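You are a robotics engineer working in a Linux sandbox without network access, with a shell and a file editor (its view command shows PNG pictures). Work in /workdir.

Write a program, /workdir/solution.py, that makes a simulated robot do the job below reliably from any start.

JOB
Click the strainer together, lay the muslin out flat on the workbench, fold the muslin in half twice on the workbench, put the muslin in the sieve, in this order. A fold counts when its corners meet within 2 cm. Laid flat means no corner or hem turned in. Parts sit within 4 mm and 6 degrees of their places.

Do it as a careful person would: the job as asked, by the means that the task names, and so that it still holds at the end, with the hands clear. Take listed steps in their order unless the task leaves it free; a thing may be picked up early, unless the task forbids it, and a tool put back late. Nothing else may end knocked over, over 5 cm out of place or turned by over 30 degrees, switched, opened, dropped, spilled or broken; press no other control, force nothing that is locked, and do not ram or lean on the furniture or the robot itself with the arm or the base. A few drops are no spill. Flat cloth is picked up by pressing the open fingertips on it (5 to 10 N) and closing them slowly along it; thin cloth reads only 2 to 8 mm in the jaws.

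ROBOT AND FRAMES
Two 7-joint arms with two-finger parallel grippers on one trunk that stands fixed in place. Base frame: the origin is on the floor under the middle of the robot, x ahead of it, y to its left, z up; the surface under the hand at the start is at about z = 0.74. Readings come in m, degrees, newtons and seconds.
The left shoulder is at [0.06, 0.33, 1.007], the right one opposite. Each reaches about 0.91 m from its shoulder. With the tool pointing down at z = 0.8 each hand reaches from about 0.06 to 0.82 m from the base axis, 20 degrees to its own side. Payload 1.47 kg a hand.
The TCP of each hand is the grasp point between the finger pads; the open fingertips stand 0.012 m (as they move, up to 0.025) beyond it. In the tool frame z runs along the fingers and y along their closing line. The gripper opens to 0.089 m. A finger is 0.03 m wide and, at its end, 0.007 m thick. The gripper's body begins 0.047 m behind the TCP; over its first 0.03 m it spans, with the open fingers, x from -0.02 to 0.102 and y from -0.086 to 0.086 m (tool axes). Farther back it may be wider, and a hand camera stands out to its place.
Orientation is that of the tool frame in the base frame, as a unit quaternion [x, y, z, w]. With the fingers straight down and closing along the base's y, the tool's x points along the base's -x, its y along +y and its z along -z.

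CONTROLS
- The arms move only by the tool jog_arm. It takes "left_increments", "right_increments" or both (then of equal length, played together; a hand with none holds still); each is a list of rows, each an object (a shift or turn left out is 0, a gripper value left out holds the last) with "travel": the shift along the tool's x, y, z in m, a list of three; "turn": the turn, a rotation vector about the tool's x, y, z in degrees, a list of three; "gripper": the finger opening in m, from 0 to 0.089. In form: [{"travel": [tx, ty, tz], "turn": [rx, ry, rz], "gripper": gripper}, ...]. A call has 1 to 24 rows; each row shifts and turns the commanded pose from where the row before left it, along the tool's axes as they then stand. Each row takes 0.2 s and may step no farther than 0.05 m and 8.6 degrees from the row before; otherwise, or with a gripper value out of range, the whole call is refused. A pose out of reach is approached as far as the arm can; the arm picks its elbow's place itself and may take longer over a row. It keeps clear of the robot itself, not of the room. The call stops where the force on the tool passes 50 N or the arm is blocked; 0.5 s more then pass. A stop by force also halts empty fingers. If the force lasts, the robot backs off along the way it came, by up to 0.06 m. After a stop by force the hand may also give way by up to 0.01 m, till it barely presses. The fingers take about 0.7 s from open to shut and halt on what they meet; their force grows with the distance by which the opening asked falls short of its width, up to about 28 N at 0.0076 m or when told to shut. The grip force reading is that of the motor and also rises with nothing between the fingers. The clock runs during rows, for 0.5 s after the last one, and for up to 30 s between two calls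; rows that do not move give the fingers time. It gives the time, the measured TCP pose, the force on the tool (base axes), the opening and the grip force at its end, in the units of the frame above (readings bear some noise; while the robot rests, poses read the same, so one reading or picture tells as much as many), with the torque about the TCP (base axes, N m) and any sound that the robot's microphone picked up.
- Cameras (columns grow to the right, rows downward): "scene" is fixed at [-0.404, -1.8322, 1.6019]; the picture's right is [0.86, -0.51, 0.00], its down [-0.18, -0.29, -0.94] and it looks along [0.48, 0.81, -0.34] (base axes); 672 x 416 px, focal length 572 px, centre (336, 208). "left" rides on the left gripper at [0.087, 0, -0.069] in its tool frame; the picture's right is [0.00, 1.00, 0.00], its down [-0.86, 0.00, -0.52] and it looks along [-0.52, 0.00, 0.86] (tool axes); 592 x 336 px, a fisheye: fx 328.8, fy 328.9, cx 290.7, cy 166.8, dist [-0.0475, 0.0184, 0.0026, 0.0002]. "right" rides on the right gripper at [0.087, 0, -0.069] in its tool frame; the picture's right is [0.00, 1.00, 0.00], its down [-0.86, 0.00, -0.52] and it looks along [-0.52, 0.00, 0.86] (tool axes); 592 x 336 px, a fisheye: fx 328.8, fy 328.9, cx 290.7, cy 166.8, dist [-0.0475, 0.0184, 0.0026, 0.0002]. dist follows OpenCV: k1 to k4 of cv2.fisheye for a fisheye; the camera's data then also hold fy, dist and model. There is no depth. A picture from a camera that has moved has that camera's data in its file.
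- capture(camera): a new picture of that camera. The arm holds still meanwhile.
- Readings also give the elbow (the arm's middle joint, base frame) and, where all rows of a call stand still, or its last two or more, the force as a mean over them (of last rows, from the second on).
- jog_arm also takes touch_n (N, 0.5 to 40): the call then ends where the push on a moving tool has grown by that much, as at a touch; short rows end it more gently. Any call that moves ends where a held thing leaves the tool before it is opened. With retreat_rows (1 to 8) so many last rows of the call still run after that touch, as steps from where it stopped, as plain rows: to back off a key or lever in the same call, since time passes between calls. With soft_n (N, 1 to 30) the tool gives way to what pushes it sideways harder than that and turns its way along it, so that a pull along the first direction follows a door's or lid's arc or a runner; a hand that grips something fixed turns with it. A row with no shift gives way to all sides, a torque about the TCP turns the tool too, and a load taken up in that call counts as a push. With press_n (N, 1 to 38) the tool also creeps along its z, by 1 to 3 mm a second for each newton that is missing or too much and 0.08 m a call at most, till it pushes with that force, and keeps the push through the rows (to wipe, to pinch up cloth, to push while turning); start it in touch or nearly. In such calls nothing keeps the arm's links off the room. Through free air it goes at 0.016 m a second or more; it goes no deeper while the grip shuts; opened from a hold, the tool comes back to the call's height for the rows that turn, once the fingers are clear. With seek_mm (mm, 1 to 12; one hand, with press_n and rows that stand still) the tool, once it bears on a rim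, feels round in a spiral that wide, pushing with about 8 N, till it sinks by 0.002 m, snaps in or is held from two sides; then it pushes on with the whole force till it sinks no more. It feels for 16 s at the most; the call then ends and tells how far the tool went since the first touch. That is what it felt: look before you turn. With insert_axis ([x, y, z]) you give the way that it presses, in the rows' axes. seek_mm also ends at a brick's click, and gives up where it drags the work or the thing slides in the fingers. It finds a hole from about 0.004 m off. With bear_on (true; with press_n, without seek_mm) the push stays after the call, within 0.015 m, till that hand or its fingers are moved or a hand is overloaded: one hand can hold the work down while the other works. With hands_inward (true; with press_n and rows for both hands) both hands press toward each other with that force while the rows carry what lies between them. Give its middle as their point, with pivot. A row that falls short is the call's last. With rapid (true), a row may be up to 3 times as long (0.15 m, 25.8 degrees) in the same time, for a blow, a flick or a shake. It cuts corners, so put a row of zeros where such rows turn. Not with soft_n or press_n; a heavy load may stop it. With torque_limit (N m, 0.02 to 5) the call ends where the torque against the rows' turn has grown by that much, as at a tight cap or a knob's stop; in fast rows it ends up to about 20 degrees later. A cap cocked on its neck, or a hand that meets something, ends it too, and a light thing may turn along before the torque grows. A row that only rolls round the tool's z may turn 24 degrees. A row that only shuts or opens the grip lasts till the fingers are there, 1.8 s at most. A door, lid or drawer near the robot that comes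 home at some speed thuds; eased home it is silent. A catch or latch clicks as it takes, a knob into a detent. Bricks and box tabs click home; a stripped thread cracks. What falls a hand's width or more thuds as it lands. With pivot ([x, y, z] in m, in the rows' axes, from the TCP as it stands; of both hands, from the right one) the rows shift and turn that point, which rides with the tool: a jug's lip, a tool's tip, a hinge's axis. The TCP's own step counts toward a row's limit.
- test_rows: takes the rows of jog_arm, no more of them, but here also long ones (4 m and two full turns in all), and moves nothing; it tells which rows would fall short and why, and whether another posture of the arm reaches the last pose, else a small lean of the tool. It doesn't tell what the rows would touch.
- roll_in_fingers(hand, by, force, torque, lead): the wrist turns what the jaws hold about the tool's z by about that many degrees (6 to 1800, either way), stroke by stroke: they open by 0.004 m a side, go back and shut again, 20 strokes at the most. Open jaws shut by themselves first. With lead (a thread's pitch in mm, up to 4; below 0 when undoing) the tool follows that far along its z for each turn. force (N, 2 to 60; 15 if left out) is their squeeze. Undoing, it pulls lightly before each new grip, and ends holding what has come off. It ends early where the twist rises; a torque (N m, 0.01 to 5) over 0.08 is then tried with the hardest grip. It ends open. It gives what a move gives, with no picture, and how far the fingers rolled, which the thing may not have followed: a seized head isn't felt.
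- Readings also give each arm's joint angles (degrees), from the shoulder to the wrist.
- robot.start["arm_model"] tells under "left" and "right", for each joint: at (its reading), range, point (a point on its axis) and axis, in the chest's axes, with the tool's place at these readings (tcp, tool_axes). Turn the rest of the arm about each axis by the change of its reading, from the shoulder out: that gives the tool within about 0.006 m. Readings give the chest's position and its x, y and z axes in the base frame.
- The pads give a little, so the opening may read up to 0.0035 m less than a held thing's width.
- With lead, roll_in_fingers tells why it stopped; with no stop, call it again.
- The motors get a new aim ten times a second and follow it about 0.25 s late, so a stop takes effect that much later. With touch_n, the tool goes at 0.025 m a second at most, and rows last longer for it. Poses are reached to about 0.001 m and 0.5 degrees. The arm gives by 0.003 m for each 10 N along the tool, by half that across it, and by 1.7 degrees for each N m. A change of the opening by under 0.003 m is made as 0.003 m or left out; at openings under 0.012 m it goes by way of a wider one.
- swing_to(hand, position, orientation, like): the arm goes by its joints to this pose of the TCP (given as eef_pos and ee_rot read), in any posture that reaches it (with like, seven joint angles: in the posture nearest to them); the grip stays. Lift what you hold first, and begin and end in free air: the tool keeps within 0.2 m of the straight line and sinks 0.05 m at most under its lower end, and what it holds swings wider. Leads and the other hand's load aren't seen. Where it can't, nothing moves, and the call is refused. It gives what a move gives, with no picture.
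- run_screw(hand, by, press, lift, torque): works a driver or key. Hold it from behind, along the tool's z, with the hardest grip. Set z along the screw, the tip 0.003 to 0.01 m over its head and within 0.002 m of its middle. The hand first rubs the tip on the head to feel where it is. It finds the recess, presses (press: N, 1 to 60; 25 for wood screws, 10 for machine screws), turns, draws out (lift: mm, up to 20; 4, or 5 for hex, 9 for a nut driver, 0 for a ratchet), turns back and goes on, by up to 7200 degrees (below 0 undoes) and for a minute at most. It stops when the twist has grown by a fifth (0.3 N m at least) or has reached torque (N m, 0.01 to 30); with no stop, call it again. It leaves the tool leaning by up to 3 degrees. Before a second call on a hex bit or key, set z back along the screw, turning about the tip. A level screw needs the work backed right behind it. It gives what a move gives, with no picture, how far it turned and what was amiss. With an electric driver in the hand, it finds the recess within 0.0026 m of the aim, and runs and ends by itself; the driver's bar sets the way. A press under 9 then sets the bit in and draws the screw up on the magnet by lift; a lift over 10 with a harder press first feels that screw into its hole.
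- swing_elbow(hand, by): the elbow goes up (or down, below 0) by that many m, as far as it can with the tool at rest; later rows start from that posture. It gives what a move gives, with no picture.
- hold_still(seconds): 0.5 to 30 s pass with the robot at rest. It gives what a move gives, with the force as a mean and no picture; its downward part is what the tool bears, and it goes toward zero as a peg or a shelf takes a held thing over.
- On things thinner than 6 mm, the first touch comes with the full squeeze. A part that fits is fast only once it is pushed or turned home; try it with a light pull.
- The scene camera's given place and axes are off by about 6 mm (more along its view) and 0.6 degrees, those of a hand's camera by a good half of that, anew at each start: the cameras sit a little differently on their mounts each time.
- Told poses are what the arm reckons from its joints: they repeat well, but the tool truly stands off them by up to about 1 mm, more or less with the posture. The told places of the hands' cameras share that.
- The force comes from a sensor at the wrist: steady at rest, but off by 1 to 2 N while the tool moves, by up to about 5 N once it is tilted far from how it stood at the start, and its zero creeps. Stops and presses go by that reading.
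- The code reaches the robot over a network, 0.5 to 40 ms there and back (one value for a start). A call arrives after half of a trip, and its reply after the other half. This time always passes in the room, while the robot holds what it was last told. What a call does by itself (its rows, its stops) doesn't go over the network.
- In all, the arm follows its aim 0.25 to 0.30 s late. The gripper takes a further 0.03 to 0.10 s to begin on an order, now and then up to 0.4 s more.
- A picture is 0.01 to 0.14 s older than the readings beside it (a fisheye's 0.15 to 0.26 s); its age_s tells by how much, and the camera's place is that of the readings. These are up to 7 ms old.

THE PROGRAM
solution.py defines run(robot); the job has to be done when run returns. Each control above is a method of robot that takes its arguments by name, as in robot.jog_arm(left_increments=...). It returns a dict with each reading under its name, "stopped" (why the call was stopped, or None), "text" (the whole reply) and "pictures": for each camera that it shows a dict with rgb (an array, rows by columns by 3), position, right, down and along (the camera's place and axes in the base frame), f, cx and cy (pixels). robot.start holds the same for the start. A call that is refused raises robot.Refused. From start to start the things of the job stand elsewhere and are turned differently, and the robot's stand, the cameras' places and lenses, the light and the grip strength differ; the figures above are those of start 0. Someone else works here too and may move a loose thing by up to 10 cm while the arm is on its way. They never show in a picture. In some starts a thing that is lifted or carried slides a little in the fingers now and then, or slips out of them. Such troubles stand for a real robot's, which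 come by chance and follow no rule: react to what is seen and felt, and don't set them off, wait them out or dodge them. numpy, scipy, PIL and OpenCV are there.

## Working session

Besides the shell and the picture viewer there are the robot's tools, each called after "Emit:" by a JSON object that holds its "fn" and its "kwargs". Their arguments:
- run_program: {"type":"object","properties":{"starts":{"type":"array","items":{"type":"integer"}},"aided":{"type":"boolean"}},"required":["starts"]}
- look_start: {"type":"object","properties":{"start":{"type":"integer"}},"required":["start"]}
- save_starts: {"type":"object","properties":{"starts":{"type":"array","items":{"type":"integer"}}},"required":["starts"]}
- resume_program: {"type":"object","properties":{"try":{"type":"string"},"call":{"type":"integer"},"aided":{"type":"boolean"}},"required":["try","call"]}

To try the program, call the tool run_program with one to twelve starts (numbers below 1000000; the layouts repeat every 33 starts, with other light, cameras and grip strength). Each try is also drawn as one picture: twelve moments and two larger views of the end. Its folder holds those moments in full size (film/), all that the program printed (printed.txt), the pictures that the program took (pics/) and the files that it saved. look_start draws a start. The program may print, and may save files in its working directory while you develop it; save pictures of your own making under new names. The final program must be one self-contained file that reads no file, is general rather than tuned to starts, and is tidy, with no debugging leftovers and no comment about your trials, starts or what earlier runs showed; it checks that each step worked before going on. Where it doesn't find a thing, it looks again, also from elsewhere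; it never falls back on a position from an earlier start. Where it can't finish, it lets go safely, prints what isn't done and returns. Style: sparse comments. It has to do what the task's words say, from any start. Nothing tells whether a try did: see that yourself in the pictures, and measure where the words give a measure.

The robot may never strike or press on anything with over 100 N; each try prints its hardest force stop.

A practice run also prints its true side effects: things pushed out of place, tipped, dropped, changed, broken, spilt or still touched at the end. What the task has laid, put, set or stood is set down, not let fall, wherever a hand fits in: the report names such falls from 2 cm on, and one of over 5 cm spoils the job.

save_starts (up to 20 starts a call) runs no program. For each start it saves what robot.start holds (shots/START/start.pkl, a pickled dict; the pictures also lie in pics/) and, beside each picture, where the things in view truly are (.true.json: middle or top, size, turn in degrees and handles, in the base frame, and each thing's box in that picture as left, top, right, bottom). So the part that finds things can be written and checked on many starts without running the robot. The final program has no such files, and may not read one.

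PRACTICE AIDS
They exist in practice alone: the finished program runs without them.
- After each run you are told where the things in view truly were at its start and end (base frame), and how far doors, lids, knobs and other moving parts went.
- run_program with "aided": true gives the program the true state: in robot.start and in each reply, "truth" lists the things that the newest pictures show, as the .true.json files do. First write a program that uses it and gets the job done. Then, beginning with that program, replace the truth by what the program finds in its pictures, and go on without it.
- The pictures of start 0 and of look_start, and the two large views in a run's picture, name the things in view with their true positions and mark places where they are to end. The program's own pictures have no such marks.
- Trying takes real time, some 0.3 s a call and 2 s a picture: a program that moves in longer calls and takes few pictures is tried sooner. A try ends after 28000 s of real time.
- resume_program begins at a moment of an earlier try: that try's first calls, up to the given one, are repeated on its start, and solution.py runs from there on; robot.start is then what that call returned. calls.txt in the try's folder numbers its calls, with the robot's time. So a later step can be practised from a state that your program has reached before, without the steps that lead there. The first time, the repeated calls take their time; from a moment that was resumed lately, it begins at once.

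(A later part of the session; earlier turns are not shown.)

```bash
cd /workdir; cat src/g_cloth.py
```

```text
# ---------------------------------------------------------------- the muslin

# The fingertips' way through each fold: distance from its end, height, and roll of the hand.
FOLDS = [[(-0.255, 0.050, -10), (-0.203, 0.104, 12), (-0.147, 0.136, 28), (-0.100, 0.114, 30), (-0.052, 0.079, 30),
          (-0.016, 0.040, 26), (-0.002, 0.012, 20)],
         [(-0.262, 0.030, -15), (-0.200, 0.060, 18), (-0.122, 0.090, 28), (-0.066, 0.095, 28), (-0.024, 0.070, 26),
          (-0.007, 0.040, 22), (-0.003, 0.012, 20)]]
SHAPES = np.array([(1, 1), (1, 0.5), (0.5, 0.5)]) * SIDE
SPAN = 0.141
OVERHANGS = (0.007, 0.0095, 0.026)
Corner = namedtuple('Corner', 'p inward doubt')
Hem = namedtuple('Hem', 'start end askew doubt')


def fingers_at(point, R, opening=0.0):
    return Pose(np.asarray(point) - R[:, 2] * tip(opening), R, opening)


def edgewise(point, side, roll, opening=0.0):
    """The near fingertip at the point, the camera inward, the fingers pointing ahead for a roll below 0."""
    near_shoulder = max(0, point[1] * side - np.interp(point[0], [0.23, 0.28, 0.36], [0.130, 0.155, 0.25]))
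    R = turn([side * np.degrees(near_shoulder / WRIST), 0, 0]) @ ori(90 * side, 0, -roll * side)
    return fingers_at(point - R[:, 1] * side * opening / 2, R, opening)


class Sheet:
    """The muslin as it lies: its outline, and the least rectangle round that, with the long side first."""

    def __init__(self, mask):
        self.mask, self.depth, self.inside = mask, depth_in(mask), xyz(GRID[mask], BENCH)
        self.area = mask.sum() * CELL ** 2
        rim = max(cv2.findContours(np.uint8(mask), cv2.RETR_EXTERNAL, cv2.CHAIN_APPROX_NONE)[0], key=len)[:, 0]
        self.rim = xyz(GRID[rim[:, 1], rim[:, 0]], BENCH)
        centre, size, yaw = cv2.minAreaRect(np.float32(self.rim[:, :2] * 1000))
        self.p, self.size = xyz(np.array(centre) / 1000, BENCH), np.sort(size)[::-1] / 1000
        self.yaw = wrap(yaw + 90 * (size[1] > size[0]), 180)
        self.box = lattice([-0.5, 0.5], [-0.5, 0.5], [0]) * xyz(self.size, 0) @ spin(self.yaw).T + self.p
        self.gaps = norm(self.box[:, None] - self.rim).min(1)

    def is_folded(self, times):
        """Whether it has the size of so many true folds, with every corner out."""
        excess = self.size - SHAPES[times]
        return -0.012 < excess.min() and excess.max() < 0.019 and self.gaps.max() < 0.018 and self.area > 0.9 * self.size.prod()

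    def end(self, direction, y=None):
        """The middle of the far (1) or near (-1) hem, or its point at this y."""
        points = self.inside if y is None else self.inside[np.abs(self.inside[:, 1] - y) < 0.02]
        band = points[points[:, 0] * direction > (points[:, 0] * direction).max() - 0.04]
        inner = (band[:, 0] * direction).min() * direction
        return np.array([2 * band[:, 0].mean() - inner, np.percentile(band[:, 1], [2, 98]).mean(), BENCH])

    @cached_property
    def corners(self):
        """The points of the outline that may be corners of the cloth."""
        shares = np.array([sample(cv2.filter2D(np.float32(self.mask), -1, disc(r) / disc(r).sum()), cell_of(self.rim))
                           for r in (0.02, 0.04, 0.07)])
        sharp = shares[:2].mean(0)
        found = []
        for i in np.argsort(sharp):
            if sharp[i] < 0.42 and all(norm(self.rim[i] - other.p) > 0.05 for other in found):
                near = self.inside[norm(self.inside - self.rim[i]) < 0.04]
                found.append(Corner(self.rim[i], unit(near.mean(0) - self.rim[i]), np.abs(shares[:, i] - 0.27).sum()))
        return found

    def hems(self):
        """The pairs of corners that may be the ends of one straight hem with the cloth on its left, the surest first."""
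        found = []
        for a, b in permutations(self.corners, 2):
            length = norm(b.p - a.p)
            bulge = ((self.rim - a.p) @ np.cross(unit(b.p - a.p), UP)).max()
            bay = norm(np.linspace(a.p, b.p, 20)[:, None] - self.rim).min(1).max()
            if 0.27 < length < SIDE + 0.02 and bulge < 0.03:
                askew = wrap(heading(b.p - a.p) + 90)
                found.append(Hem(a, b, askew, a.doubt + b.doubt + 3 * abs(length - SIDE) + 5 * max(bulge, bay)))
        return sorted(found, key=lambda hem: hem.doubt + 0.12 * (abs(hem.askew) > 55))

    def hold_near(self, point, R, opening):
        """The pose nearest to the point that has both fingertips on the cloth."""
        tips = np.outer([-1, 1], R[:, 1] * (opening / 2 + 0.003))
        room = sample(self.depth, cell_of(self.inside[:, None] + tips)).min(1)
        best = (norm(self.inside - point) + 100 * np.maximum(0.012 - opening / 12 - room, 0)).argmin()
        return fingers_at(self.inside[best] + R[:, 0] * np.clip(R[2, 0] / 15, -0.012, 0.012), R, opening)


class Muslin:
    """Spreads and folds the muslin in the middle of the bench, between the strainer and the board."""

    def __init__(self, rig, bench):
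        self.rig, self.bench = rig, bench
        self.sides = {rig.left: 1, rig.right: -1}
        self.edge = bench.front
        left = bench.board.place(PLANK.points)[:, 1].min() - SIDE / 2 - 0.02
        self.middle = min(max(0, bench.side + 0.385), left)
        self.place = np.array([self.edge + 0.19, self.middle, BENCH])
        self.last_seen = xyz(GRID[bench.heap].mean(0), BENCH) if bench.heap.any() else self.place
        self.folds, self.turned, self.covered = 0, 0.0, 0.0
        self.misses, self.one_layer = 0, OPEN
        bench.heap[:] = False

    @property
    def overhang(self):
        return OVERHANGS[self.folds] + 0.003 * (self.misses % 3)

    def run(self):
        side = self.bench.side
        attempt(self.rig, lambda: self.move_strainer(self.edge + 0.102, np.clip(self.middle - 0.36, side + 0.07, side + 0.115)), 4)
        if not any(attempt(self.rig, self.advance, 5) for _ in range(16)):
            raise Failed('the muslin does not stay flat and folded')
        if self.covered < 0.55:
            raise Failed('the muslin lies bunched in the sieve')

    def advance(self):
        """Takes the next step from the state that the cloth is seen in; tells whether that was the last."""
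        rig, side = self.rig, self.bench.side
        sheet = self.find()
        if sheet.rim[:, 0].min() < self.edge + 0.006:
            self.push(sheet, np.array([0.065, 0, 0]), 0)
            return False
        folds = next((n for n in range(self.folds, -1, -1) if sheet.is_folded(n)), None)
        log('STATE', folds); _S['N'] = _S.get('N', 0) + (folds is None); assert _S['N'] < _S.get('most', 6)  #D
        self.folds = folds or 0
        if folds is None:
            self.spread(sheet)
        elif folds == 0:
            self.fold(self.line_up(sheet, self.middle), {rig.left: SPAN, rig.right: -SPAN})
        elif folds == 1:
            y = max(np.interp(self.edge, [0.28, 0.38], [-0.07, -0.16]), side + 0.345)
            self.fold(self.line_up(sheet, y), {rig.right: 0.025})
        else:
            self.move_strainer(max(self.edge + 0.125, 0.48), side + 0.125)
            self.transfer(self.line_up(self.find(), max(-0.05, side + 0.385)))
        return folds == 2

    def find_strainer(self):
        bench = self.bench
        for height in 0.24, 0.32:
            views = self.rig.right.look_round(bench.tray.p, height, (-85, 85))
            if tray := find_square(TRAY, views, BENCH + TRAY_SEAT, 'xyw'):
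                check(tray)  #D
                bench.tray, bench.basin = tray, Body(BASIN, xyz(tray.p, BENCH), tray.R)
                return views
        raise Failed('the strainer is not found')

    def move_strainer(self, x, y):
        goal = Body(TRAY, (x, y, BENCH + TRAY_SEAT), np.eye(3))
        park(self.rig.left)
        for _ in range(3):
            self.find_strainer()
            if norm(self.bench.tray.p - goal.p) < 0.012:
                return
            drag(self.rig.right, self.bench.tray, goal)
            self.bench.tray = goal
        raise Failed('the strainer is not where it was put')

    def look(self, target=None):
        """The muslin as both hands see it from above."""
        rig, bench = self.rig, self.bench
        target = self.place if target is None else target
        rig.glide({arm: arm.within_reach(raised(arm.pose, max(0, BENCH + 0.19 - arm.p[2]))) for arm in rig.arms})
        for arm in rig.arms:
            arm.loosen()
        rig.glide({arm: arm.within_reach(look_pose(target, 0.52, 90 * side, -16)) for arm, side in self.sides.items()})
        views = [rig.left.look(), rig.right.picture()]
        seen = agreed(top_views(views, 'cloth', BENCH + 0.002, [bench.tray, bench.basin, bench.board], 0.35)) > 0.5
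        seen &= (cv2.dilate(bench.floor, disc(0.004)) < BENCH + 0.002) & (GRID > [bench.front + 0.002, bench.side]).all(-1)
        found = patches(seen, 0.025)
        if not found:
            raise Failed('the muslin is not seen')
        sheet = Sheet(max(found, key=np.sum))
        self.turned = self.turned * bool(self.folds) + wrap(sheet.yaw - self.turned * bool(self.folds), 90)
        cloth('look', sheet.p[:2].round(3), sheet.size.round(3), 'yaw %.1f area %.3f' % (sheet.yaw, sheet.area / SIDE ** 2), (sheet.gaps * 1000).round())  #D
        return sheet

    def find(self):
        """Looks about till the muslin is well in view."""
        for target in self.last_seen, self.place + [0.15, -0.25, 0], self.place + [0.1, 0.1, 0]:
            with suppress(Failed):
                sheet = self.look(target)
                self.last_seen = self.place
                return sheet if norm(sheet.p - target) < 0.115 else self.look(sheet.p)
        raise Failed('the muslin is not found')

    def follow(self, steps, step=0.04, **options):
        """Moves the hands together through steps that give a pose for each."""
        return self.rig.go({arm: [poses[arm] for poses in steps] for arm in steps[0]}, step, **options)

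    def lift(self, arms, by):
        self.follow([{arm: raised(arm.pose, by) for arm in arms}], 0.02)

    def check_held(self, arms):
        if min(arm.opening for arm in arms) < 0.001:
            raise Failed('the muslin is not in the fingers')

    def touch_down(self, poses, force):
        """Brings the fingertips down on the cloth."""
        self.rig.glide({arm: arm.within_reach(raised(poses[arm], 0.16)) if arm in poses else arm.rest for arm in self.sides})
        self.follow([{arm: raised(pose, 0.04) for arm, pose in poses.items()}])
        self.follow([{arm: raised(pose, 0.014) for arm, pose in poses.items()}], 0.005, touch_n=4)
        for arm, pose in poses.items():
            arm.move(raised(pose, -0.008), step=0.002, touch_n=force)
            if arm.p[2] > pose.p[2] + 0.016:
                raise Failed('the fingers did not come down on the muslin')

    def slide(self, poses, shifts, by=0.0, force=3):
        """Slides the cloth over the bench under the fingertips."""
        self.touch_down(poses, 1.5)
        count = 3 + int(max(norm(shifts).max() / 0.012, abs(by) / 5))
        self.rig.play({arm: [Pose(arm.p + shift * t, spin(by * t) @ arm.R) for t in np.linspace(0, 1, count)]
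                       for arm, shift in zip(poses, np.array(shifts))}, press_n=force)
        self.turned += by
        self.lift(poses, 0.06)

    def palms(self, x, y, shift):
        """Both hands side by side on the cloth, leaning as far as the reach needs."""
        poses = {}
        for arm, side in self.sides.items():
            for pitch in 0, 12, -12, 24:
                pose = poses[arm] = fingers_at((x, y + side * 0.112, BENCH), ori(180, pitch), 0.06)
                if arm.reaches(raised(pose, 0.06), raised(pose._replace(p=pose.p + shift), 0.06)):
                    break
        return poses

    def push(self, sheet, shift, by):
        """Shifts the cloth and turns it about its middle, keeping it flat."""
        if sheet.size[1] > 0.25 and sheet.area > 0.88 * sheet.size.prod():
            poses = self.palms(sheet.p[0] + 0.09 * np.sign(shift[0]), sheet.p[1], shift)
            return self.slide(poses, [shift + (spin(by) - np.eye(3)) @ (pose.p - sheet.p) for pose in poses.values()], by)
        arm = self.rig.right
        yaw = arm.outward(sheet.p) - by / 2
        yaw += wrap(sheet.yaw + 90 - yaw, 180 if sheet.size[0] > 0.25 else 90)
        self.slide({arm: sheet.hold_near(sheet.inside.mean(0), ori(yaw), OPEN)}, [shift], by * 1.04)

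    def on_corner(self, arm, sheet, corner, opening, pitches):
        """A cost and a pose with both fingertips on the corner and the hand's camera over the cloth."""
        options = []
        for twist, pitch in lattice(range(-60, 61, 20), pitches):
            pose = sheet.hold_near(corner.p, ori(heading(-corner.inward) + twist, pitch), opening)
            options.append((self.bench.tightness(raised(pose, 0.012)) / 800 + (abs(twist) + 2 * abs(pitch)) / 600, pose))
        options.sort(key=lambda option: option[0])
        usable = ((cost + corner.doubt, pose) for cost, pose in options if arm.reaches(pose, raised(pose, 0.06)))
        return next(usable, (np.inf, None))

    def spread(self, sheet):
        """Hangs the cloth out by the two ends of a hem if one shows; otherwise draws it open."""
        self.bench.map_obstacles()
        log('corners', [((c.p[:2] * 1000).round().astype(int).tolist(), round(heading(c.inward)), round(c.doubt, 2)) for c in sheet.corners])  #D
        for hem in sheet.hems():
            log('hem', hem.start.p, hem.end.p, hem.askew, hem.doubt)  #D
            if hem.doubt > 0.75:
                break
            if abs(hem.askew) < 55:
                if not self.draw_to_edge(hem):
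                    break
                self.scoop({arm: self.middle + side * SPAN for arm, side in self.sides.items()})
                return self.hang_and_lay(0, 0.05)
            ends = sorted(hem[:2], key=lambda corner: -corner.p[1])
            poses = {arm: self.on_corner(arm, sheet, corner, 0.05, [0])[1] for arm, corner in zip(self.sides, ends)}
            if all(poses.values()):
                self.pinch(poses)
                return self.hang_and_lay(20, -0.02)
        self.pull_out(sheet)

    def draw_to_edge(self, hem):
        """Slides the hem just over the front edge, if the hands have room for that."""
        middles = np.linspace((hem.start.p + hem.end.p) / 2, (self.edge - self.overhang, self.middle, BENCH), 8)
        now, *_, goal = stages = [Body(None, p, spin(a)) for p, a in zip(middles, np.linspace(hem.askew, 0, 8))]
        poses = {}
        for arm, side in self.sides.items():
            for span, pitch in lattice([0.12, 0.105, 0.09, 0.07], [0, 12, 24]):
                R = turn([0, -pitch, 0]) @ ori(hem.askew + 225 - 45 * side)
                poses[arm] = fingers_at(now.place([0.038, side * span, 0]), R)
                way = [carried(raised(poses[arm], 0.012), now, stage) for stage in stages]
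                if max(map(self.bench.tightness, way)) < 100 and arm.reaches(raised(poses[arm], 0.06)):
                    break
            else:
                return False
        self.slide(poses, [carried(pose, now, goal).p - pose.p for pose in poses.values()], -hem.askew)
        return True

    def pull_out(self, sheet):
        """Draws the cloth by one corner across the middle of the bench."""
        options = []
        for corner in sheet.corners:
            for arm in self.rig.arms:
                cost, pose = self.on_corner(arm, sheet, corner, 0, (0, 12, -12, -20, 24, 36))
                for side in 1, -1:
                    goal = self.place + [-0.05, side * 0.14, 0]
                    ahead = unit(goal - sheet.p) @ unit(corner.p - sheet.p)
                    options.append((cost - 0.5 * ahead - norm(goal - sheet.p), arm, pose, goal))
        cost, arm, pose, goal = min(options, key=lambda option: option[0], default=[np.inf] * 4)
        if cost == np.inf:
            raise Failed('no corner of the muslin can be reached')
        self.slide({arm: pose}, [xyz(goal - pose.p, 0)], force=5)

    def pinch(self, poses):
        self.touch_down(poses, 3)
        closing = np.r_[1, 1, np.linspace(1, 0, 13), 0, 0]
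        self.rig.play({arm: [arm.pose._replace(opening=pose.opening * c) for c in closing] for arm, pose in poses.items()},
                      press_n=7)
        self.check_held(poses)

    def hang_and_lay(self, splay, end):
        """Lifts the cloth by the held corners, draws it taut and lays it down from the far hem on."""
        rig = self.rig

        def hands(x, z, roll=0, opening=0.0):
            points = {arm: (self.edge + x, self.middle + side * half, BENCH + z) for arm, side in self.sides.items()}
            return {arm: fingers_at(points[arm], spin(splay * side) @ edgewise(points[arm], side, roll).R)._replace(opening=opening)
                    for arm, side in self.sides.items()}

        half = min(norm(rig.left.p - rig.right.p) / 2, SPAN - splay / 1500)
        self.follow([{arm: Pose(arm.p + [0.03, 0, 0.04], arm.R) for arm in rig.arms}], 0.02)
        rig.glide(hands(0.20, 0.17), 0.025)
        rig.glide(hands(0.25, 0.35), 0.025)
        half = 0.16
        taut = self.follow([hands(0.25, 0.35)], 0.0015, touch_n=2)
        half = (rig.left.p[1] - rig.right.p[1]) / 2 - 0.003
        log('taut', taut, half), snap()  #D
        far = min(0.45, 0.77 - self.edge)
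        self.follow([hands(far, 0.335, -24), hands(far - 0.07, 0.27, -24), hands(0.11, 0.05, -15), hands(end, 0.006, -15)], 0.018)
        self.follow([hands(end, 0.006, -15, 0.04)] * 4 + [hands(end - 0.02, 0.02, -15, 0.04), hands(end - 0.02, 0.08, 0, 0.04)], 0.015)

    def line_up(self, sheet, y):
        """Brings the hem to be folded, or at last the four corners, just over the front edge."""
        for _ in range(7):
            by = (0, 90, 225)[self.folds] - self.turned
            centre = sheet.p if self.folds == 2 or abs(by) > 15 else sheet.end(1) - toward(-by) * SIDE / 2
            shift = np.array([self.edge + SIDE / (8 ** 0.5 if self.folds == 2 else 2) - self.overhang, y, BENCH]) - centre
            log('line up', shift, by)  #D
            if abs(by) > 15:
                shift = self.place + [0.015 if self.folds < 2 else -0.04, 0, 0] - centre
            elif abs(shift[0]) + abs(np.radians(by)) * sheet.size[1] / 4 < 0.0045 and abs(shift[1]) < 0.02:
                return sheet
            self.push(sheet, shift, by)
            sheet = self.look()
            if abs(sheet.area / SHAPES[self.folds].prod() - 1) > 0.25:
                raise Failed('the muslin has lost its shape')
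        raise Failed('the muslin does not line up with the edge')

    def scoop(self, places):
        """Gets one finger under what hangs over the edge, lifts it level and shuts the other finger on it."""
        def hands(x, z, opening=0.085):
            return {arm: edgewise((self.edge + x, y, BENCH + z), self.sides[arm], -33, opening) for arm, y in places.items()}

        for arm in self.sides:
            arm.unwind()
        _S['robot'].capture(camera='scene'), cloth('before scoop')  #D
        for arm, pose in hands(-0.012, 0.14).items():
            arm.swing_to(pose)
        low = np.interp(self.edge, [0.24, 0.27], [-0.026, -0.032])
        self.follow([hands(-0.02 - self.overhang / 2, 0), hands(-0.016, low + 0.005), hands(-0.002, low)], 0.02)
        steps = [hands(-0.002, z) for z in np.r_[np.linspace(low, 0.004, 9), 0.004]]
        steps += [hands(0.003, 0.004, opening) for opening in np.r_[0.085, np.linspace(0.085, 0, 12), 0, 0]]
        self.rig.play({arm: [poses[arm] for poses in steps] for arm in places})
        snap('right', 'scene')  #D
        self.misses += 1
        self.check_held(places)
        thickness = min(arm.opening for arm in places)
        if not self.folds:
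            self.one_layer = min(self.one_layer, thickness)
        elif thickness < self.one_layer + 0.00015 * self.folds ** 2:
            raise Failed('not every layer of the muslin is in the fingers')
        self.misses = 0

    def fold(self, sheet, spans):
        """Takes the near hem over onto the far one; the spans are the hands' distances from its middle."""
        def hand(arm, x, z, roll):
            # Two hands keep the hem taut, and the left one leads a little against the bias of the weave.
            apart = np.array([0.004, 0.0025, 0.065 * z]) * self.sides[arm] * (len(spans) - 1)
            poses = [edgewise(ends[arm] + [x, 0, z] + apart, self.sides[arm], less) for less in range(roll, -17, -2)]
            return next(filter(arm.reaches, poses), poses[0])

        def hands(x, z, roll, opening=0.0):
            return {arm: hand(arm, x, z, roll)._replace(opening=opening) for arm in spans}

        ends = {arm: sheet.end(1, sheet.end(1)[1] + span) for arm, span in spans.items()}
        for end in ends.values():
            overhang = self.edge + SIDE - end[0]
            end[0] -= overhang + 0.012
        log('fold', list(ends.values()))  #D
        self.scoop({arm: sheet.end(-1)[1] + span for arm, span in spans.items()})
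        path = FOLDS[self.folds]
        self.follow([hands(*step) for step in path], 0.015)
        snap('right', 'scene')  #D
        self.check_held(spans)
        self.folds += 1
        gap = max(arm.opening for arm in spans) / 2 + 0.014
        self.follow([hands(*path[-1], gap)] * 4 + [hands(0.03, 0.016, 20, gap), hands(0.03, 0.05, 20, gap)], 0.01)
        self.follow([hands(-0.02, 0.12, 0, gap)], 0.03)

    def transfer(self, sheet):
        """Lifts the folded cloth by its four corners and lays it along the diagonal of the sieve."""
        empty = self.look_in_sieve()
        arm, tray = self.rig.right, self.bench.tray
        R = spin(wrap(tray.yaw, 90) - 45)

        def over_bench(x, z):
            return edgewise((self.edge + x, y, BENCH + z), -1, -37)

        def over_sieve(along, z, roll):
            return fingers_at(tray.p + R @ [along - 0.010, 0, MESH + z], R @ ori(-90, 0, roll))

        y = sheet.box[sheet.box[:, 0].argmin(), 1]
        self.scoop({arm: y})
        arm.move(over_bench(0.01, 0.06), over_bench(0.09, 0.22), over_bench(0.18, 0.35),
                 over_sieve(0.135, 0.255, -35), over_sieve(0.115, 0.196, -35), over_sieve(0.056, 0.127, -42),
                 over_sieve(-0.023, 0.059, -42), over_sieve(-0.058, 0.025, -33), step=0.02)
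        snap('right', 'scene')  #D
        self.check_held([arm])
        arm.grip(0.025)
        arm.move(Pose(arm.p - arm.R[:, 2] * 0.08, arm.R), step=0.015)
        self.covered = np.mean(self.look_in_sieve() > empty + 0.04)
        log('covered', self.covered), cloth('sieve')  #D
        if self.covered < 0.15:
            raise Failed('the muslin is not in the sieve')

    def look_in_sieve(self):
        """How yellow each spot of the sieve is; the cloth is more so than the mesh."""
        views, tray = self.find_strainer(), self.bench.tray
        spots = tray.p + lattice(*[np.linspace(-0.1, 0.1, 51)] * 2, [MESH]) @ spin(wrap(tray.yaw, 90)).T
        return sample(np.fmin.reduce(top_views(views, 'yellow', spots[0, 2])), cell_of(spots))
```

```bash
cd /workdir; cat src/a_base.py src/d_arm.py src/y_run.py src/z_dev.py
```

```text
"""Clicks the strainer together, lays the muslin flat, folds it twice and puts it in the sieve."""
from collections import namedtuple
from contextlib import suppress
from functools import cache, cached_property
from itertools import permutations

import cv2
import numpy as np
from scipy import ndimage
from scipy.spatial.transform import Rotation

HANDS = ('left', 'right')
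BENCH = 0.74
BOARD = BENCH + 0.009
OPEN = 0.089
UP = np.array([0.0, 0.0, 1.0])
DOWN = np.diag([-1.0, 1.0, -1.0])
WRIST = 0.247
CAMERA = np.array([0.087, 0.0, -0.069])


class Failed(Exception):
    """A step did not work."""


class Short(Failed):
    """An arm did not get where it was sent."""


# ---------------------------------------------------------------- geometry

def norm(v):
    return np.linalg.norm(v, axis=-1)


def unit(v):
    v = np.asarray(v, float)
    return v / np.maximum(norm(v), 1e-12)[..., None]


def xyz(p, z):
    p = np.asarray(p, float)[..., :2]
    return np.concatenate([p, np.broadcast_to(z, p.shape[:-1])[..., None]], -1)


def heading(v):
    return np.degrees(np.arctan2(v[1], v[0]))


def toward(degrees):
    return np.array([np.cos(np.radians(degrees)), np.sin(np.radians(degrees)), 0.0])


def wrap(degrees, period=360):
    return (degrees + period / 2) % period - period / 2


def turn(vector):
    return cv2.Rodrigues(np.radians(np.asarray(vector, float)))[0]


def turn_of(R):
    return Rotation.from_matrix(R).as_rotvec(degrees=True)


def spin(degrees):
    return turn(UP * degrees)


def swing(a, b):
    """Rotation vector of the shortest turn from direction a to direction b."""
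    axis = np.cross(a, b)
    return unit(axis) * np.degrees(np.arctan2(norm(axis), np.dot(a, b)))


def ori(yaw, pitch=0.0, roll=0.0):
    return spin(yaw) @ DOWN @ turn([0, pitch, 0]) @ turn([roll, 0, 0])


def tip(opening):
    """How far the fingertips stand beyond the TCP."""
    return np.sqrt(0.055 ** 2 - (0.0355 - (OPEN - opening) / 2) ** 2) - 0.030


def lattice(*axes):
    return np.stack(np.meshgrid(*axes, indexing='ij'), -1).reshape(-1, len(axes)).astype(float)


def cylinder(radius, *heights):
    return np.array([toward(a) * radius + UP * z for z in heights for a in range(0, 360, 15)])


def slab(half, *heights):
    return lattice([-half, half], [-half, half], heights)


class Kind:
    """A sort of part: convex pieces about its z axis, its colour, and the tilts it can rest at."""

    def __init__(self, name, colour, pieces, rests=(0,)):
        self.name, self.colour, self.pieces, self.rests = name, colour, pieces, rests
        self.points = np.concatenate(pieces)
        self.length = self.points[:, 2].max()


BASIN = Kind('basin', 'blue', [slab(0.110, 0, 0.036)])
TRAY = Kind('tray', 'green', [slab(0.112, 0.014, 0.048)])
LEG = Kind('leg', 'white', [cylinder(0.008, 0, 0.022), cylinder(0.011, 0.022, 0.070), cylinder(0.0055, 0.070, 0.082)],
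           (0, 90))
PLUG = Kind('plug', 'red', [cylinder(0.008, 0, 0.010), cylinder(0.015, 0.010, 0.015), cylinder(0.0075, 0.015, 0.034)],
            (0, 52, 113))
PLANK = Kind('board', 'tan', [lattice([-0.1825, 0.1825], [-0.125, 0.125], [0.008, 0.009])])
HAND = Kind('hand', None, [lattice([-0.02, 0.02], [-0.06, 0.06], [-0.05, 0.03]), cylinder(0.075, -0.12, -0.32),
                           lattice([-0.03, 0.125], [-0.095, 0.095], [-0.04, -0.13])])
RINGS = np.array([[-0.157, -0.097, 0], [-0.157, 0, 0], [-0.157, 0.097, 0], [-0.109, -0.051, 0], [-0.109, 0.051, 0]])
SOCKETS = np.r_[[[0, 0, 0.006]], slab(0.082, 0.006)]
TRAY_SEAT = 0.076
MESH = 0.018
SIDE = 0.33


class Body:
    def __init__(self, kind, p, R, match=0.0):
        self.kind, self.p, self.R, self.match = kind, np.asarray(p, float), R, match

    def place(self, points):
        return np.asarray(points) @ self.R.T + self.p

    def moved(self, shift=(0, 0, 0), vector=(0, 0, 0)):
        T = turn(vector)
        return Body(self.kind, self.centre + shift + T @ (self.p - self.centre), T @ self.R, self.match)

    @property
    def centre(self):
        return self.p + self.axis * self.kind.length / 2

    @property
    def axis(self):
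        return self.R[:, 2]

    @property
    def tilt(self):
        return np.degrees(np.arccos(np.clip(self.axis[2], -1, 1)))

    @property
    def yaw(self):
        return heading(self.R[:, 0])


# ---------------------------------------------------------------- moving

Pose = namedtuple('Pose', 'p R opening', defaults=(None,))


def raised(pose, by):
    return pose._replace(p=pose.p + UP * by)


def lean_and_yaw(R):
    lean = swing(-UP, R[:, 2])
    return lean, heading(-(turn(-lean) @ R)[:, 0])


def look_pose(target, distance, yaw, lean=0.0):
    """The hand pose whose camera sees the target along a ray that leans so far from the vertical."""
    R = ori(yaw, 25 - lean)
    return Pose(np.asarray(target) - R @ (turn([0, -25, 0]) @ UP * distance + CAMERA), R, OPEN)


class Rig:
    """The robot's controls and its latest readings."""

    def __init__(self, robot):
        self.robot, self.read = robot, dict(robot.start)
        self.snapped = False
        self.arms = self.left, self.right = [Arm(self, name, robot.start['arm_model'][name]) for name in HANDS]

    def call(self, control, **arguments):
        try:
            reply = getattr(self.robot, control)(**arguments)
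        except self.robot.Refused as refusal:
            raise Failed(f'{control} was refused: {refusal}')
        self.read.update(reply)
        self.snapped |= 'snap' in str(reply.get('heard'))
        return reply

    def play(self, paths, **options):
        """Runs one row per pose; tells whether a touch ended it."""
        rows = {arm.name + '_increments': arm.rows(path) for arm, path in paths.items()}
        for i in range(0, len(next(iter(paths.values()))), 24):
            reply = self.call('jog_arm', **{key: value[i:i + 24] for key, value in rows.items()}, **options)
            stopped = reply['stopped']
            if stopped and options and 'left the tool' not in stopped:
                return True
            if stopped:
                raise Failed(stopped)
            for arm, path in paths.items():
                if 'out of reach' in reply['text'] and norm(arm.p - path[:i + 24][-1].p) > 0.008:
                    raise Short(f'the {arm.name} hand fell short')
        return False

    def go(self, ways, step=0.04, **options):
        """Moves each arm through its list of poses, all in step."""
        paths = {arm: [arm.pose] for arm in ways}
        for goals in zip(*ways.values()):
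            legs = [(path, path[-1], goal, turn_of(goal.R @ path[-1].R.T)) for path, goal in zip(paths.values(), goals)]
            count = 1 + int(max(max(norm(b.p - a.p) / step, norm(vector) / 8) for _, a, b, vector in legs))
            for path, a, b, vector in legs:
                path += [Pose(a.p + (b.p - a.p) * t, turn(vector * t) @ a.R, b.opening) for t in np.arange(1, count + 1) / count]
        return self.play({arm: path[1:] for arm, path in paths.items()}, **options)

    def glide(self, goals, step=0.045):
        """Moves the arms together, each wrist turning the way that its range allows."""
        count = max(len(arm.between(arm.pose, goal, step)) for arm, goal in goals.items()) - 1
        self.play({arm: arm.between(arm.pose, goal, step, count)[1:] for arm, goal in goals.items()})


class Arm:
    def __init__(self, rig, name, model):
        self.rig, self.name, self.camera = rig, name, Camera()
        chest, origin = np.array(rig.read['chest axes']), np.array(rig.read['chest position'])
        self.zero, self.limits = np.array(model['at']), np.array(model['range'])
        self.pivots, self.axes = model['point'] @ chest + origin, unit(model['axis'] @ chest)
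        self.home = Pose(model['tcp'] @ chest + origin, (model['tool_axes'] @ chest).T)
        self.shoulder = self.pivots[0]
        self.rest = Pose(np.array([0.42, self.shoulder[1], BENCH + 0.33]), ori(180))

    p = property(lambda self: np.array(self.rig.read[self.name + '_eef_pos'], float))
    R = property(lambda self: Rotation.from_quat(self.rig.read[self.name + '_ee_rot']).as_matrix())
    pose = property(lambda self: Pose(self.p, self.R))
    opening = property(lambda self: self.rig.read[self.name + '_opening'])
    force = property(lambda self: np.array(self.rig.read[self.name + '_contact_force'], float))
    joints = property(lambda self: np.array(self.rig.read[self.name + '_joint angles'], float))
    holding = property(lambda self: 0.0003 < self.opening < 0.086 and self.rig.read[self.name + '_grip_force'] > 8)

    def hand(self):
        return Body(HAND, self.p, self.R)

    def forward(self, joints):
        R, t, pivots, axes = np.eye(3), np.zeros(3), [], []
        for pivot, axis, angle in zip(self.pivots, self.axes, joints - self.zero):
            pivots.append(R @ pivot + t)
            axes.append(R @ axis)
            R = R @ turn(axis * angle)
            t = pivots[-1] - R @ pivot
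        return R @ self.home.p + t, R @ self.home.R, np.array(pivots), np.array(axes)

    def posture(self, pose, spare=1.0):
        """Joint angles, elbow up, that reach the pose with room to spare, or None."""
        wrist = pose.p - pose.R[:, 2] * WRIST - self.shoulder
        if norm(wrist[:2]) < 0.11 * spare or norm((pose.p - self.shoulder)[:2]) < 0.205 or norm(wrist) > 0.73 - 0.01 * spare:
            return None
        q = np.array([heading(wrist) * np.sign(self.axes[0][2]), 10, 0, 115, 0, 55, 0.0])
        _, R, _, axes = self.forward(q)
        q[6] = wrap(lean_and_yaw(pose.R)[1] - lean_and_yaw(R)[1]) * np.sign(axes[6][2])
        ease = np.array([1, 1, 0.15, 1, 1, 1, 1])
        for _ in range(40):
            p, R, pivots, axes = self.forward(q)
            error = np.r_[pose.p - p, 0.2 * np.radians(turn_of(pose.R @ R.T))]
            if norm(error) < 5e-4:
                room = np.minimum(q - self.limits[:, 0], self.limits[:, 1] - q)
                return q if (room > np.array([10, 10, 10, 4, 10, 10, 10]) * spare).all() else None
            J = np.c_[np.cross(axes, p - pivots), 0.2 * axes].T * ease
            change = np.degrees(ease * (J.T @ np.linalg.solve(J @ J.T + 2e-4 * np.eye(6), error)))
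            q = q + change * min(1, 20 / np.abs(change).max())
        return None

    def reaches(self, *poses):
        return all(self.posture(pose) is not None for pose in poses)

    def leaned(self, point, R, beyond=0.0, room=0.0):
        """The pose with `point` so far beyond the TCP, leaning no more than the reach needs."""
        sideways = np.cross(unit(xyz(point - self.shoulder, 0)), UP)
        for lean in (0, 8, -8, 16, -16, 24, 32, 40, 48):
            tool = turn(sideways * lean) @ R
            pose = Pose(point - tool[:, 2] * beyond, tool)
            if self.reaches(pose, raised(pose, room)):
                return pose
        raise Failed(f'{np.round(point, 2)} is out of reach')

    def outward(self, point):
        """The yaw in the middle of the wrist's range over this point."""
        return heading(point[:2] - self.shoulder[:2]) + 180

    def yaw_at(self, joints):
        """The tool's yaw, counted on through the wrist's range without wrapping."""
        _, R, _, axes = self.forward(joints * [1, 1, 1, 1, 1, 1, 0])
        rough = lean_and_yaw(R)[1] % 360 + joints[6] * np.sign(axes[6][2])
        return rough + wrap(lean_and_yaw(self.forward(joints)[1])[1] - rough)

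    def between(self, start, goal, step, least=1):
        """Poses along the straight line that keep the wrist within its range."""
        postures = [self.joints if norm(start.p - self.p) < 0.1 else self.posture(start, 0), self.posture(goal, 0)]
        if any(q is None for q in postures):
            raise Failed(f'{np.round(goal.p, 2)} is out of reach')
        a, b = (np.r_[pose.p, lean_and_yaw(pose.R)[0], self.yaw_at(q)] for pose, q in zip((start, goal), postures))
        count = 1 + int(max(norm(b[:3] - a[:3]) / step, norm(b[3:] - a[3:]) / 7.5, least - 1))
        return [Pose(x[:3], turn(x[3:6]) @ ori(x[6]), goal.opening) for x in np.linspace(a, b, count, False)] + [goal]

    def rows(self, path):
        rows = []
        for a, b in zip([self.pose] + path, path):
            rows.append({'travel': (a.R.T @ (b.p - a.p)).tolist(), 'turn': turn_of(a.R.T @ b.R).tolist()})
            if b.opening is not None:
                rows[-1]['gripper'] = float(np.clip(b.opening, 0, OPEN))
        return rows

    def move(self, *poses, **options):
        return self.rig.go({self: poses}, **options)

    def grip(self, opening):
        self.rig.call('jog_arm', **{self.name + '_increments': [{'gripper': float(opening)}]})

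    def swing_to(self, pose):
        posture = self.posture(pose)
        self.rig.call('swing_to', hand=self.name, position=pose.p.tolist(),
                      orientation=Rotation.from_matrix(pose.R).as_quat().tolist(),
                      **({} if posture is None else {'like': posture.tolist()}))

    def unwind(self):
        """Brings the arm, high up, into its plain elbow-up posture."""
        for share, height in (0, 0.15), (0.2, 0.26), (0.2, 0.26):
            if self.p[2] < BENCH + height - 0.04:
                ease = self.forward(self.joints)[3][6] * (np.clip(self.joints[6], -135, 135) - self.joints[6]) * (share > 0)
                with suppress(Short):
                    self.move(Pose(xyz(self.p + (self.rest.p - self.p) * share, BENCH + height), turn(ease) @ self.R))
        for _ in range(2):
            with suppress(Failed):
                return self.swing_to(self.rest)
            with suppress(Short):
                self.move(Pose(xyz((self.p + self.rest.p) / 2, BENCH + 0.38), turn(-lean_and_yaw(self.R)[0] / 3) @ self.R))
        self.swing_to(self.rest)

    def loosen(self):
        if abs(self.joints[0]) > 100 or abs(self.joints[2]) > 70 or self.joints[5] < 0:
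            self.unwind()

    def within_reach(self, pose):
        """The pose, drawn in as far as the arm needs."""
        inward = xyz(self.rest.p, min(pose.p[2], self.rest.p[2])) - pose.p
        return next(filter(self.reaches, (pose._replace(p=pose.p + inward * t) for t in np.linspace(0, 1, 16))), pose)

    def travel(self, goal, over=BENCH + 0.19):
        """Goes up to a safe height, across, and down to the goal."""
        for last in (False, True):
            start, end = (raised(pose, max(0, over - pose.p[2])) for pose in (self.pose, goal))
            try:
                if start.p[2] > self.p[2] + 0.09:
                    self.move(start)
                return self.move(start, *self.between(start, self.within_reach(end), 0.045)[1:], goal, step=0.048)
            except Short:
                if last:
                    raise
                self.unwind()

    def press(self, force, rows=6, **options):
        """Pushes straight down."""
        self.rig.play({self: [self.pose] * rows}, press_n=force, insert_axis=(-self.R[2]).tolist(), **options)

    def look(self, pose=None):
        if pose:
            self.travel(self.within_reach(pose))
        self.rig.call('hold_still', seconds=0.5)
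        return self.picture()

    def picture(self):
        picture = self.rig.call('capture', camera=self.name)['pictures'][self.name]
        return View(picture, self.camera, self.p, self.R, self.opening)

    def look_round(self, point, height, rolls):
        """Pictures from above a point with the wrist rolled between them, so that the camera's offsets cancel."""
        rolls = sorted(rolls, reverse=self.yaw_at(self.joints) > self.outward(point))
        for lean in (0, 8, 16, 24, 32, 40):
            tilt = turn(np.cross(unit(xyz(point - self.shoulder, 0)), UP) * lean)
            poses = [Pose(point + tilt @ UP * height, tilt @ ori(self.outward(point) + roll), OPEN) for roll in rolls]
            poses = [pose._replace(p=np.maximum(pose.p, [0.31, -1, 0])) for pose in poses]
            if self.reaches(*poses, raised(poses[0], max(0, BENCH + 0.19 - poses[0].p[2]))):
                break
        views = [self.look(poses[0])]
        for change in np.diff(rolls):
            count = int(abs(change) / 23) + 1
            self.rig.call('jog_arm', **{self.name + '_increments': [{'turn': [0, 0, float(-change / count)]}] * count})
            views.append(self.look())
        return views


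def run(robot):
    rig = Rig(robot)
    bench = Bench(rig)
    left_to_do = ['click the strainer together', 'lay the muslin flat, fold it twice and put it in the sieve']
    try:
        for arm in rig.right, rig.left:
            attempt(rig, arm.unwind, 2)
        attempt(rig, bench.explore, 3)
        for job in Assembly, Muslin:
            job(rig, bench).run()
            left_to_do.pop(0)
    except Failed as trouble:
        print(f'not done: {"; ".join(left_to_do)} ({trouble})')
    finally:
        with suppress(Failed):
            let_go(rig)
            for arm in rig.arms:
                park(arm)


# ================= dev hooks
import pickle as _pk, time as _tm, traceback as _tb
np.set_printoptions(precision=4, suppress=True, linewidth=250, legacy='1.25')
_S = {'t': 0, 'truth': [], 'n': 0, 'calls': 0, 'all': {}}
_print = print
def log(*a):
    with open('log.txt', 'a') as f: _print('%6.1f #%d' % (_S['t'], _S['calls']), *a, file=f)
def print(*a): _print(*a); log('PRINT', *a)
_NAMES = {'basin': 'catch basin', 'tray': 'mesh tray', 'leg': 'stand leg', 'plug': 'drain plug'}
def check(b, *a):
    T = [t for t in _S['truth'] if t['name'] == _NAMES[b.kind.name]]
    if not T: return log('CHECK', b.kind.name, b.centre, 'tilt %.0f m %.2f' % (b.tilt, b.match), *a)
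    t = min(T, key=lambda t: norm(t['centre'] - b.centre))
    log('CHECK', b.kind.name, b.centre.round(3), 'err', ((b.centre - t['centre']) * 1000).round(1), 'tilt %.0f/%d' % (b.tilt, t['tilt']), 'yaw %.1f' % wrap(b.yaw - t['yaw'], 90) if b.kind in (TRAY, BASIN) else '', 'm %.2f' % b.match, *a)
def snap(*cams):
    for c in cams or ('scene',): _S['robot'].capture(camera=c)
    cloth('snap')
def true(name): return [t for t in _S['truth'] if t['name'] == name]
def cloth(*a):
    for m in _S['truth']:
        if m['name'] == 'muslin':
            c = np.array(m['own_corners']); log('CLOTH', *a, (c * 1000).round().astype(int).tolist(), 'top', m['top_z'], 'open', m['lies_open'], 'sides', (norm(c - np.roll(c, -1, 0)) * 1000).round().astype(int)); return c
MODEL = {'left': {'at': [122.15, -31.5, -97.94, 101.9, -32.36, 75.69, -148.24], 'range': [[-175.0, 175.0], [-116.0, 118.0], [-175.0, 175.0], [-3.0, 181.0], [-175.0, 175.0], [-95.0, 178.0], [-175.0, 175.0]], 'point': [[0.06, 0.33, 0.0], [0.06, 0.33, 0.0], [0.1415, 0.4596, 0.2498], [0.1888, 0.4372, 0.246], [0.5066, 0.2894, 0.2251], [0.5066, 0.2894, 0.2251], [0.5714, 0.2495, 0.1282]], 'axis': [[0.0, 0.0, -1.0], [0.8467, -0.5321, 0.0], [-0.278, -0.4424, -0.8527], [0.3325, 0.7885, -0.5175], [-0.8245, 0.5094, 0.2464], [0.5259, 0.8505, 0.0016], [-0.0015, -0.0009, 1.0]], 'slides': [False, False, False, False, False, False, False], 'tcp': [0.5717, 0.2497, -0.0216], 'tool_axes': [[-1.0, -0.0004, -0.0015], [-0.0004, 1.0, 0.0009], [0.0015, 0.0009, -1.0]]}, 'right': {'at': [82.83, -23.05, -51.71, 124.88, -18.96, 70.91, -140.16], 'range': [[-175.0, 175.0], [-116.0, 118.0], [-175.0, 175.0], [-3.0, 181.0], [-175.0, 175.0], [-95.0, 178.0], [-175.0, 175.0]], 'point': [[0.06, -0.33, 0.0], [0.06, -0.33, 0.0], [0.0457, -0.4438, 0.2696], [0.0903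, -0.4193, 0.2823], [0.3732, -0.2157, 0.2395], [0.3732, -0.2157, 0.2395], [0.4315, -0.167, 0.1425]], 'axis': [[0.0, 0.0, 1.0], [-0.9922, 0.1249, 0.0], [-0.0489, -0.3884, 0.9202], [-0.5246, 0.794, 0.3073], [0.7252, 0.6058, -0.3272], [-0.6411, 0.7675, 0.0002], [-0.0003, 0.0, -1.0]], 'slides': [False, False, False, False, False, False, False], 'tcp': [0.4315, -0.167, -0.0073], 'tool_axes': [[-1.0, -0.0005, 0.0003], [-0.0005, 1.0, 0.0001], [-0.0003, 0.0, -1.0]]}}
class _Spy:
    def __init__(s, robot):
        _S['robot'] = s; s.r = robot; s.start = dict(robot.start); s.Refused = robot.Refused; s.last = dict(robot.start)
        if 'arm_model' not in s.start: s.start.update(s.hold_still(seconds=0.5), arm_model=MODEL)
    def __getattr__(s, name):
        def f(**k):
            r = getattr(s.r, name)(**k); _S['calls'] += 1
            s.last.update(r); _S['t'] = s.last['time']
            if r.get('truth'): _S['truth'] = r['truth']; _S['all'].update({t['name']: t for t in r['truth']})
            extra = [l[:150] for l in r['text'].split('\n') if not l.startswith(('time', 'left_', 'right_', 'chest', 'right joints', 'left joints', 'truth', 'taken', 'stops so far', 'head pan')) and 'as much as was asked' not in l]
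            if name in ('jog_arm', 'swing_to'):
                for h in HANDS:
                    if h + '_increments' in k or k.get('hand') == h:
                        log('   .', h[0], np.array(r[h + '_eef_pos']), np.round(r[h + '_joint angles']).astype(int), 'F', r[h + '_contact_force'], 'g', r[h + '_opening'], r[h + '_grip_force'], {a: b for a, b in k.items() if a[-2:] in ('_n', 'mm')} or '')
            if extra: log('!!', extra)
            if name == 'capture':
                _S['n'] += 1; _pk.dump((r['pictures'][k['camera']], {a: b for a, b in s.last.items() if a != 'pictures'}), open('cap_%03d_%s.pkl' % (_S['calls'], k['camera']), 'wb'))
            return r
        return f
_run = run
def run(robot):
    t = _tm.time()
    try: _run(_Spy(robot))
    except Exception as e: log(_tb.format_exc()); _print('EXC', repr(e))
    log('END wall %.0f cpu %.0f' % (_tm.time() - t, _tm.process_time()))
```

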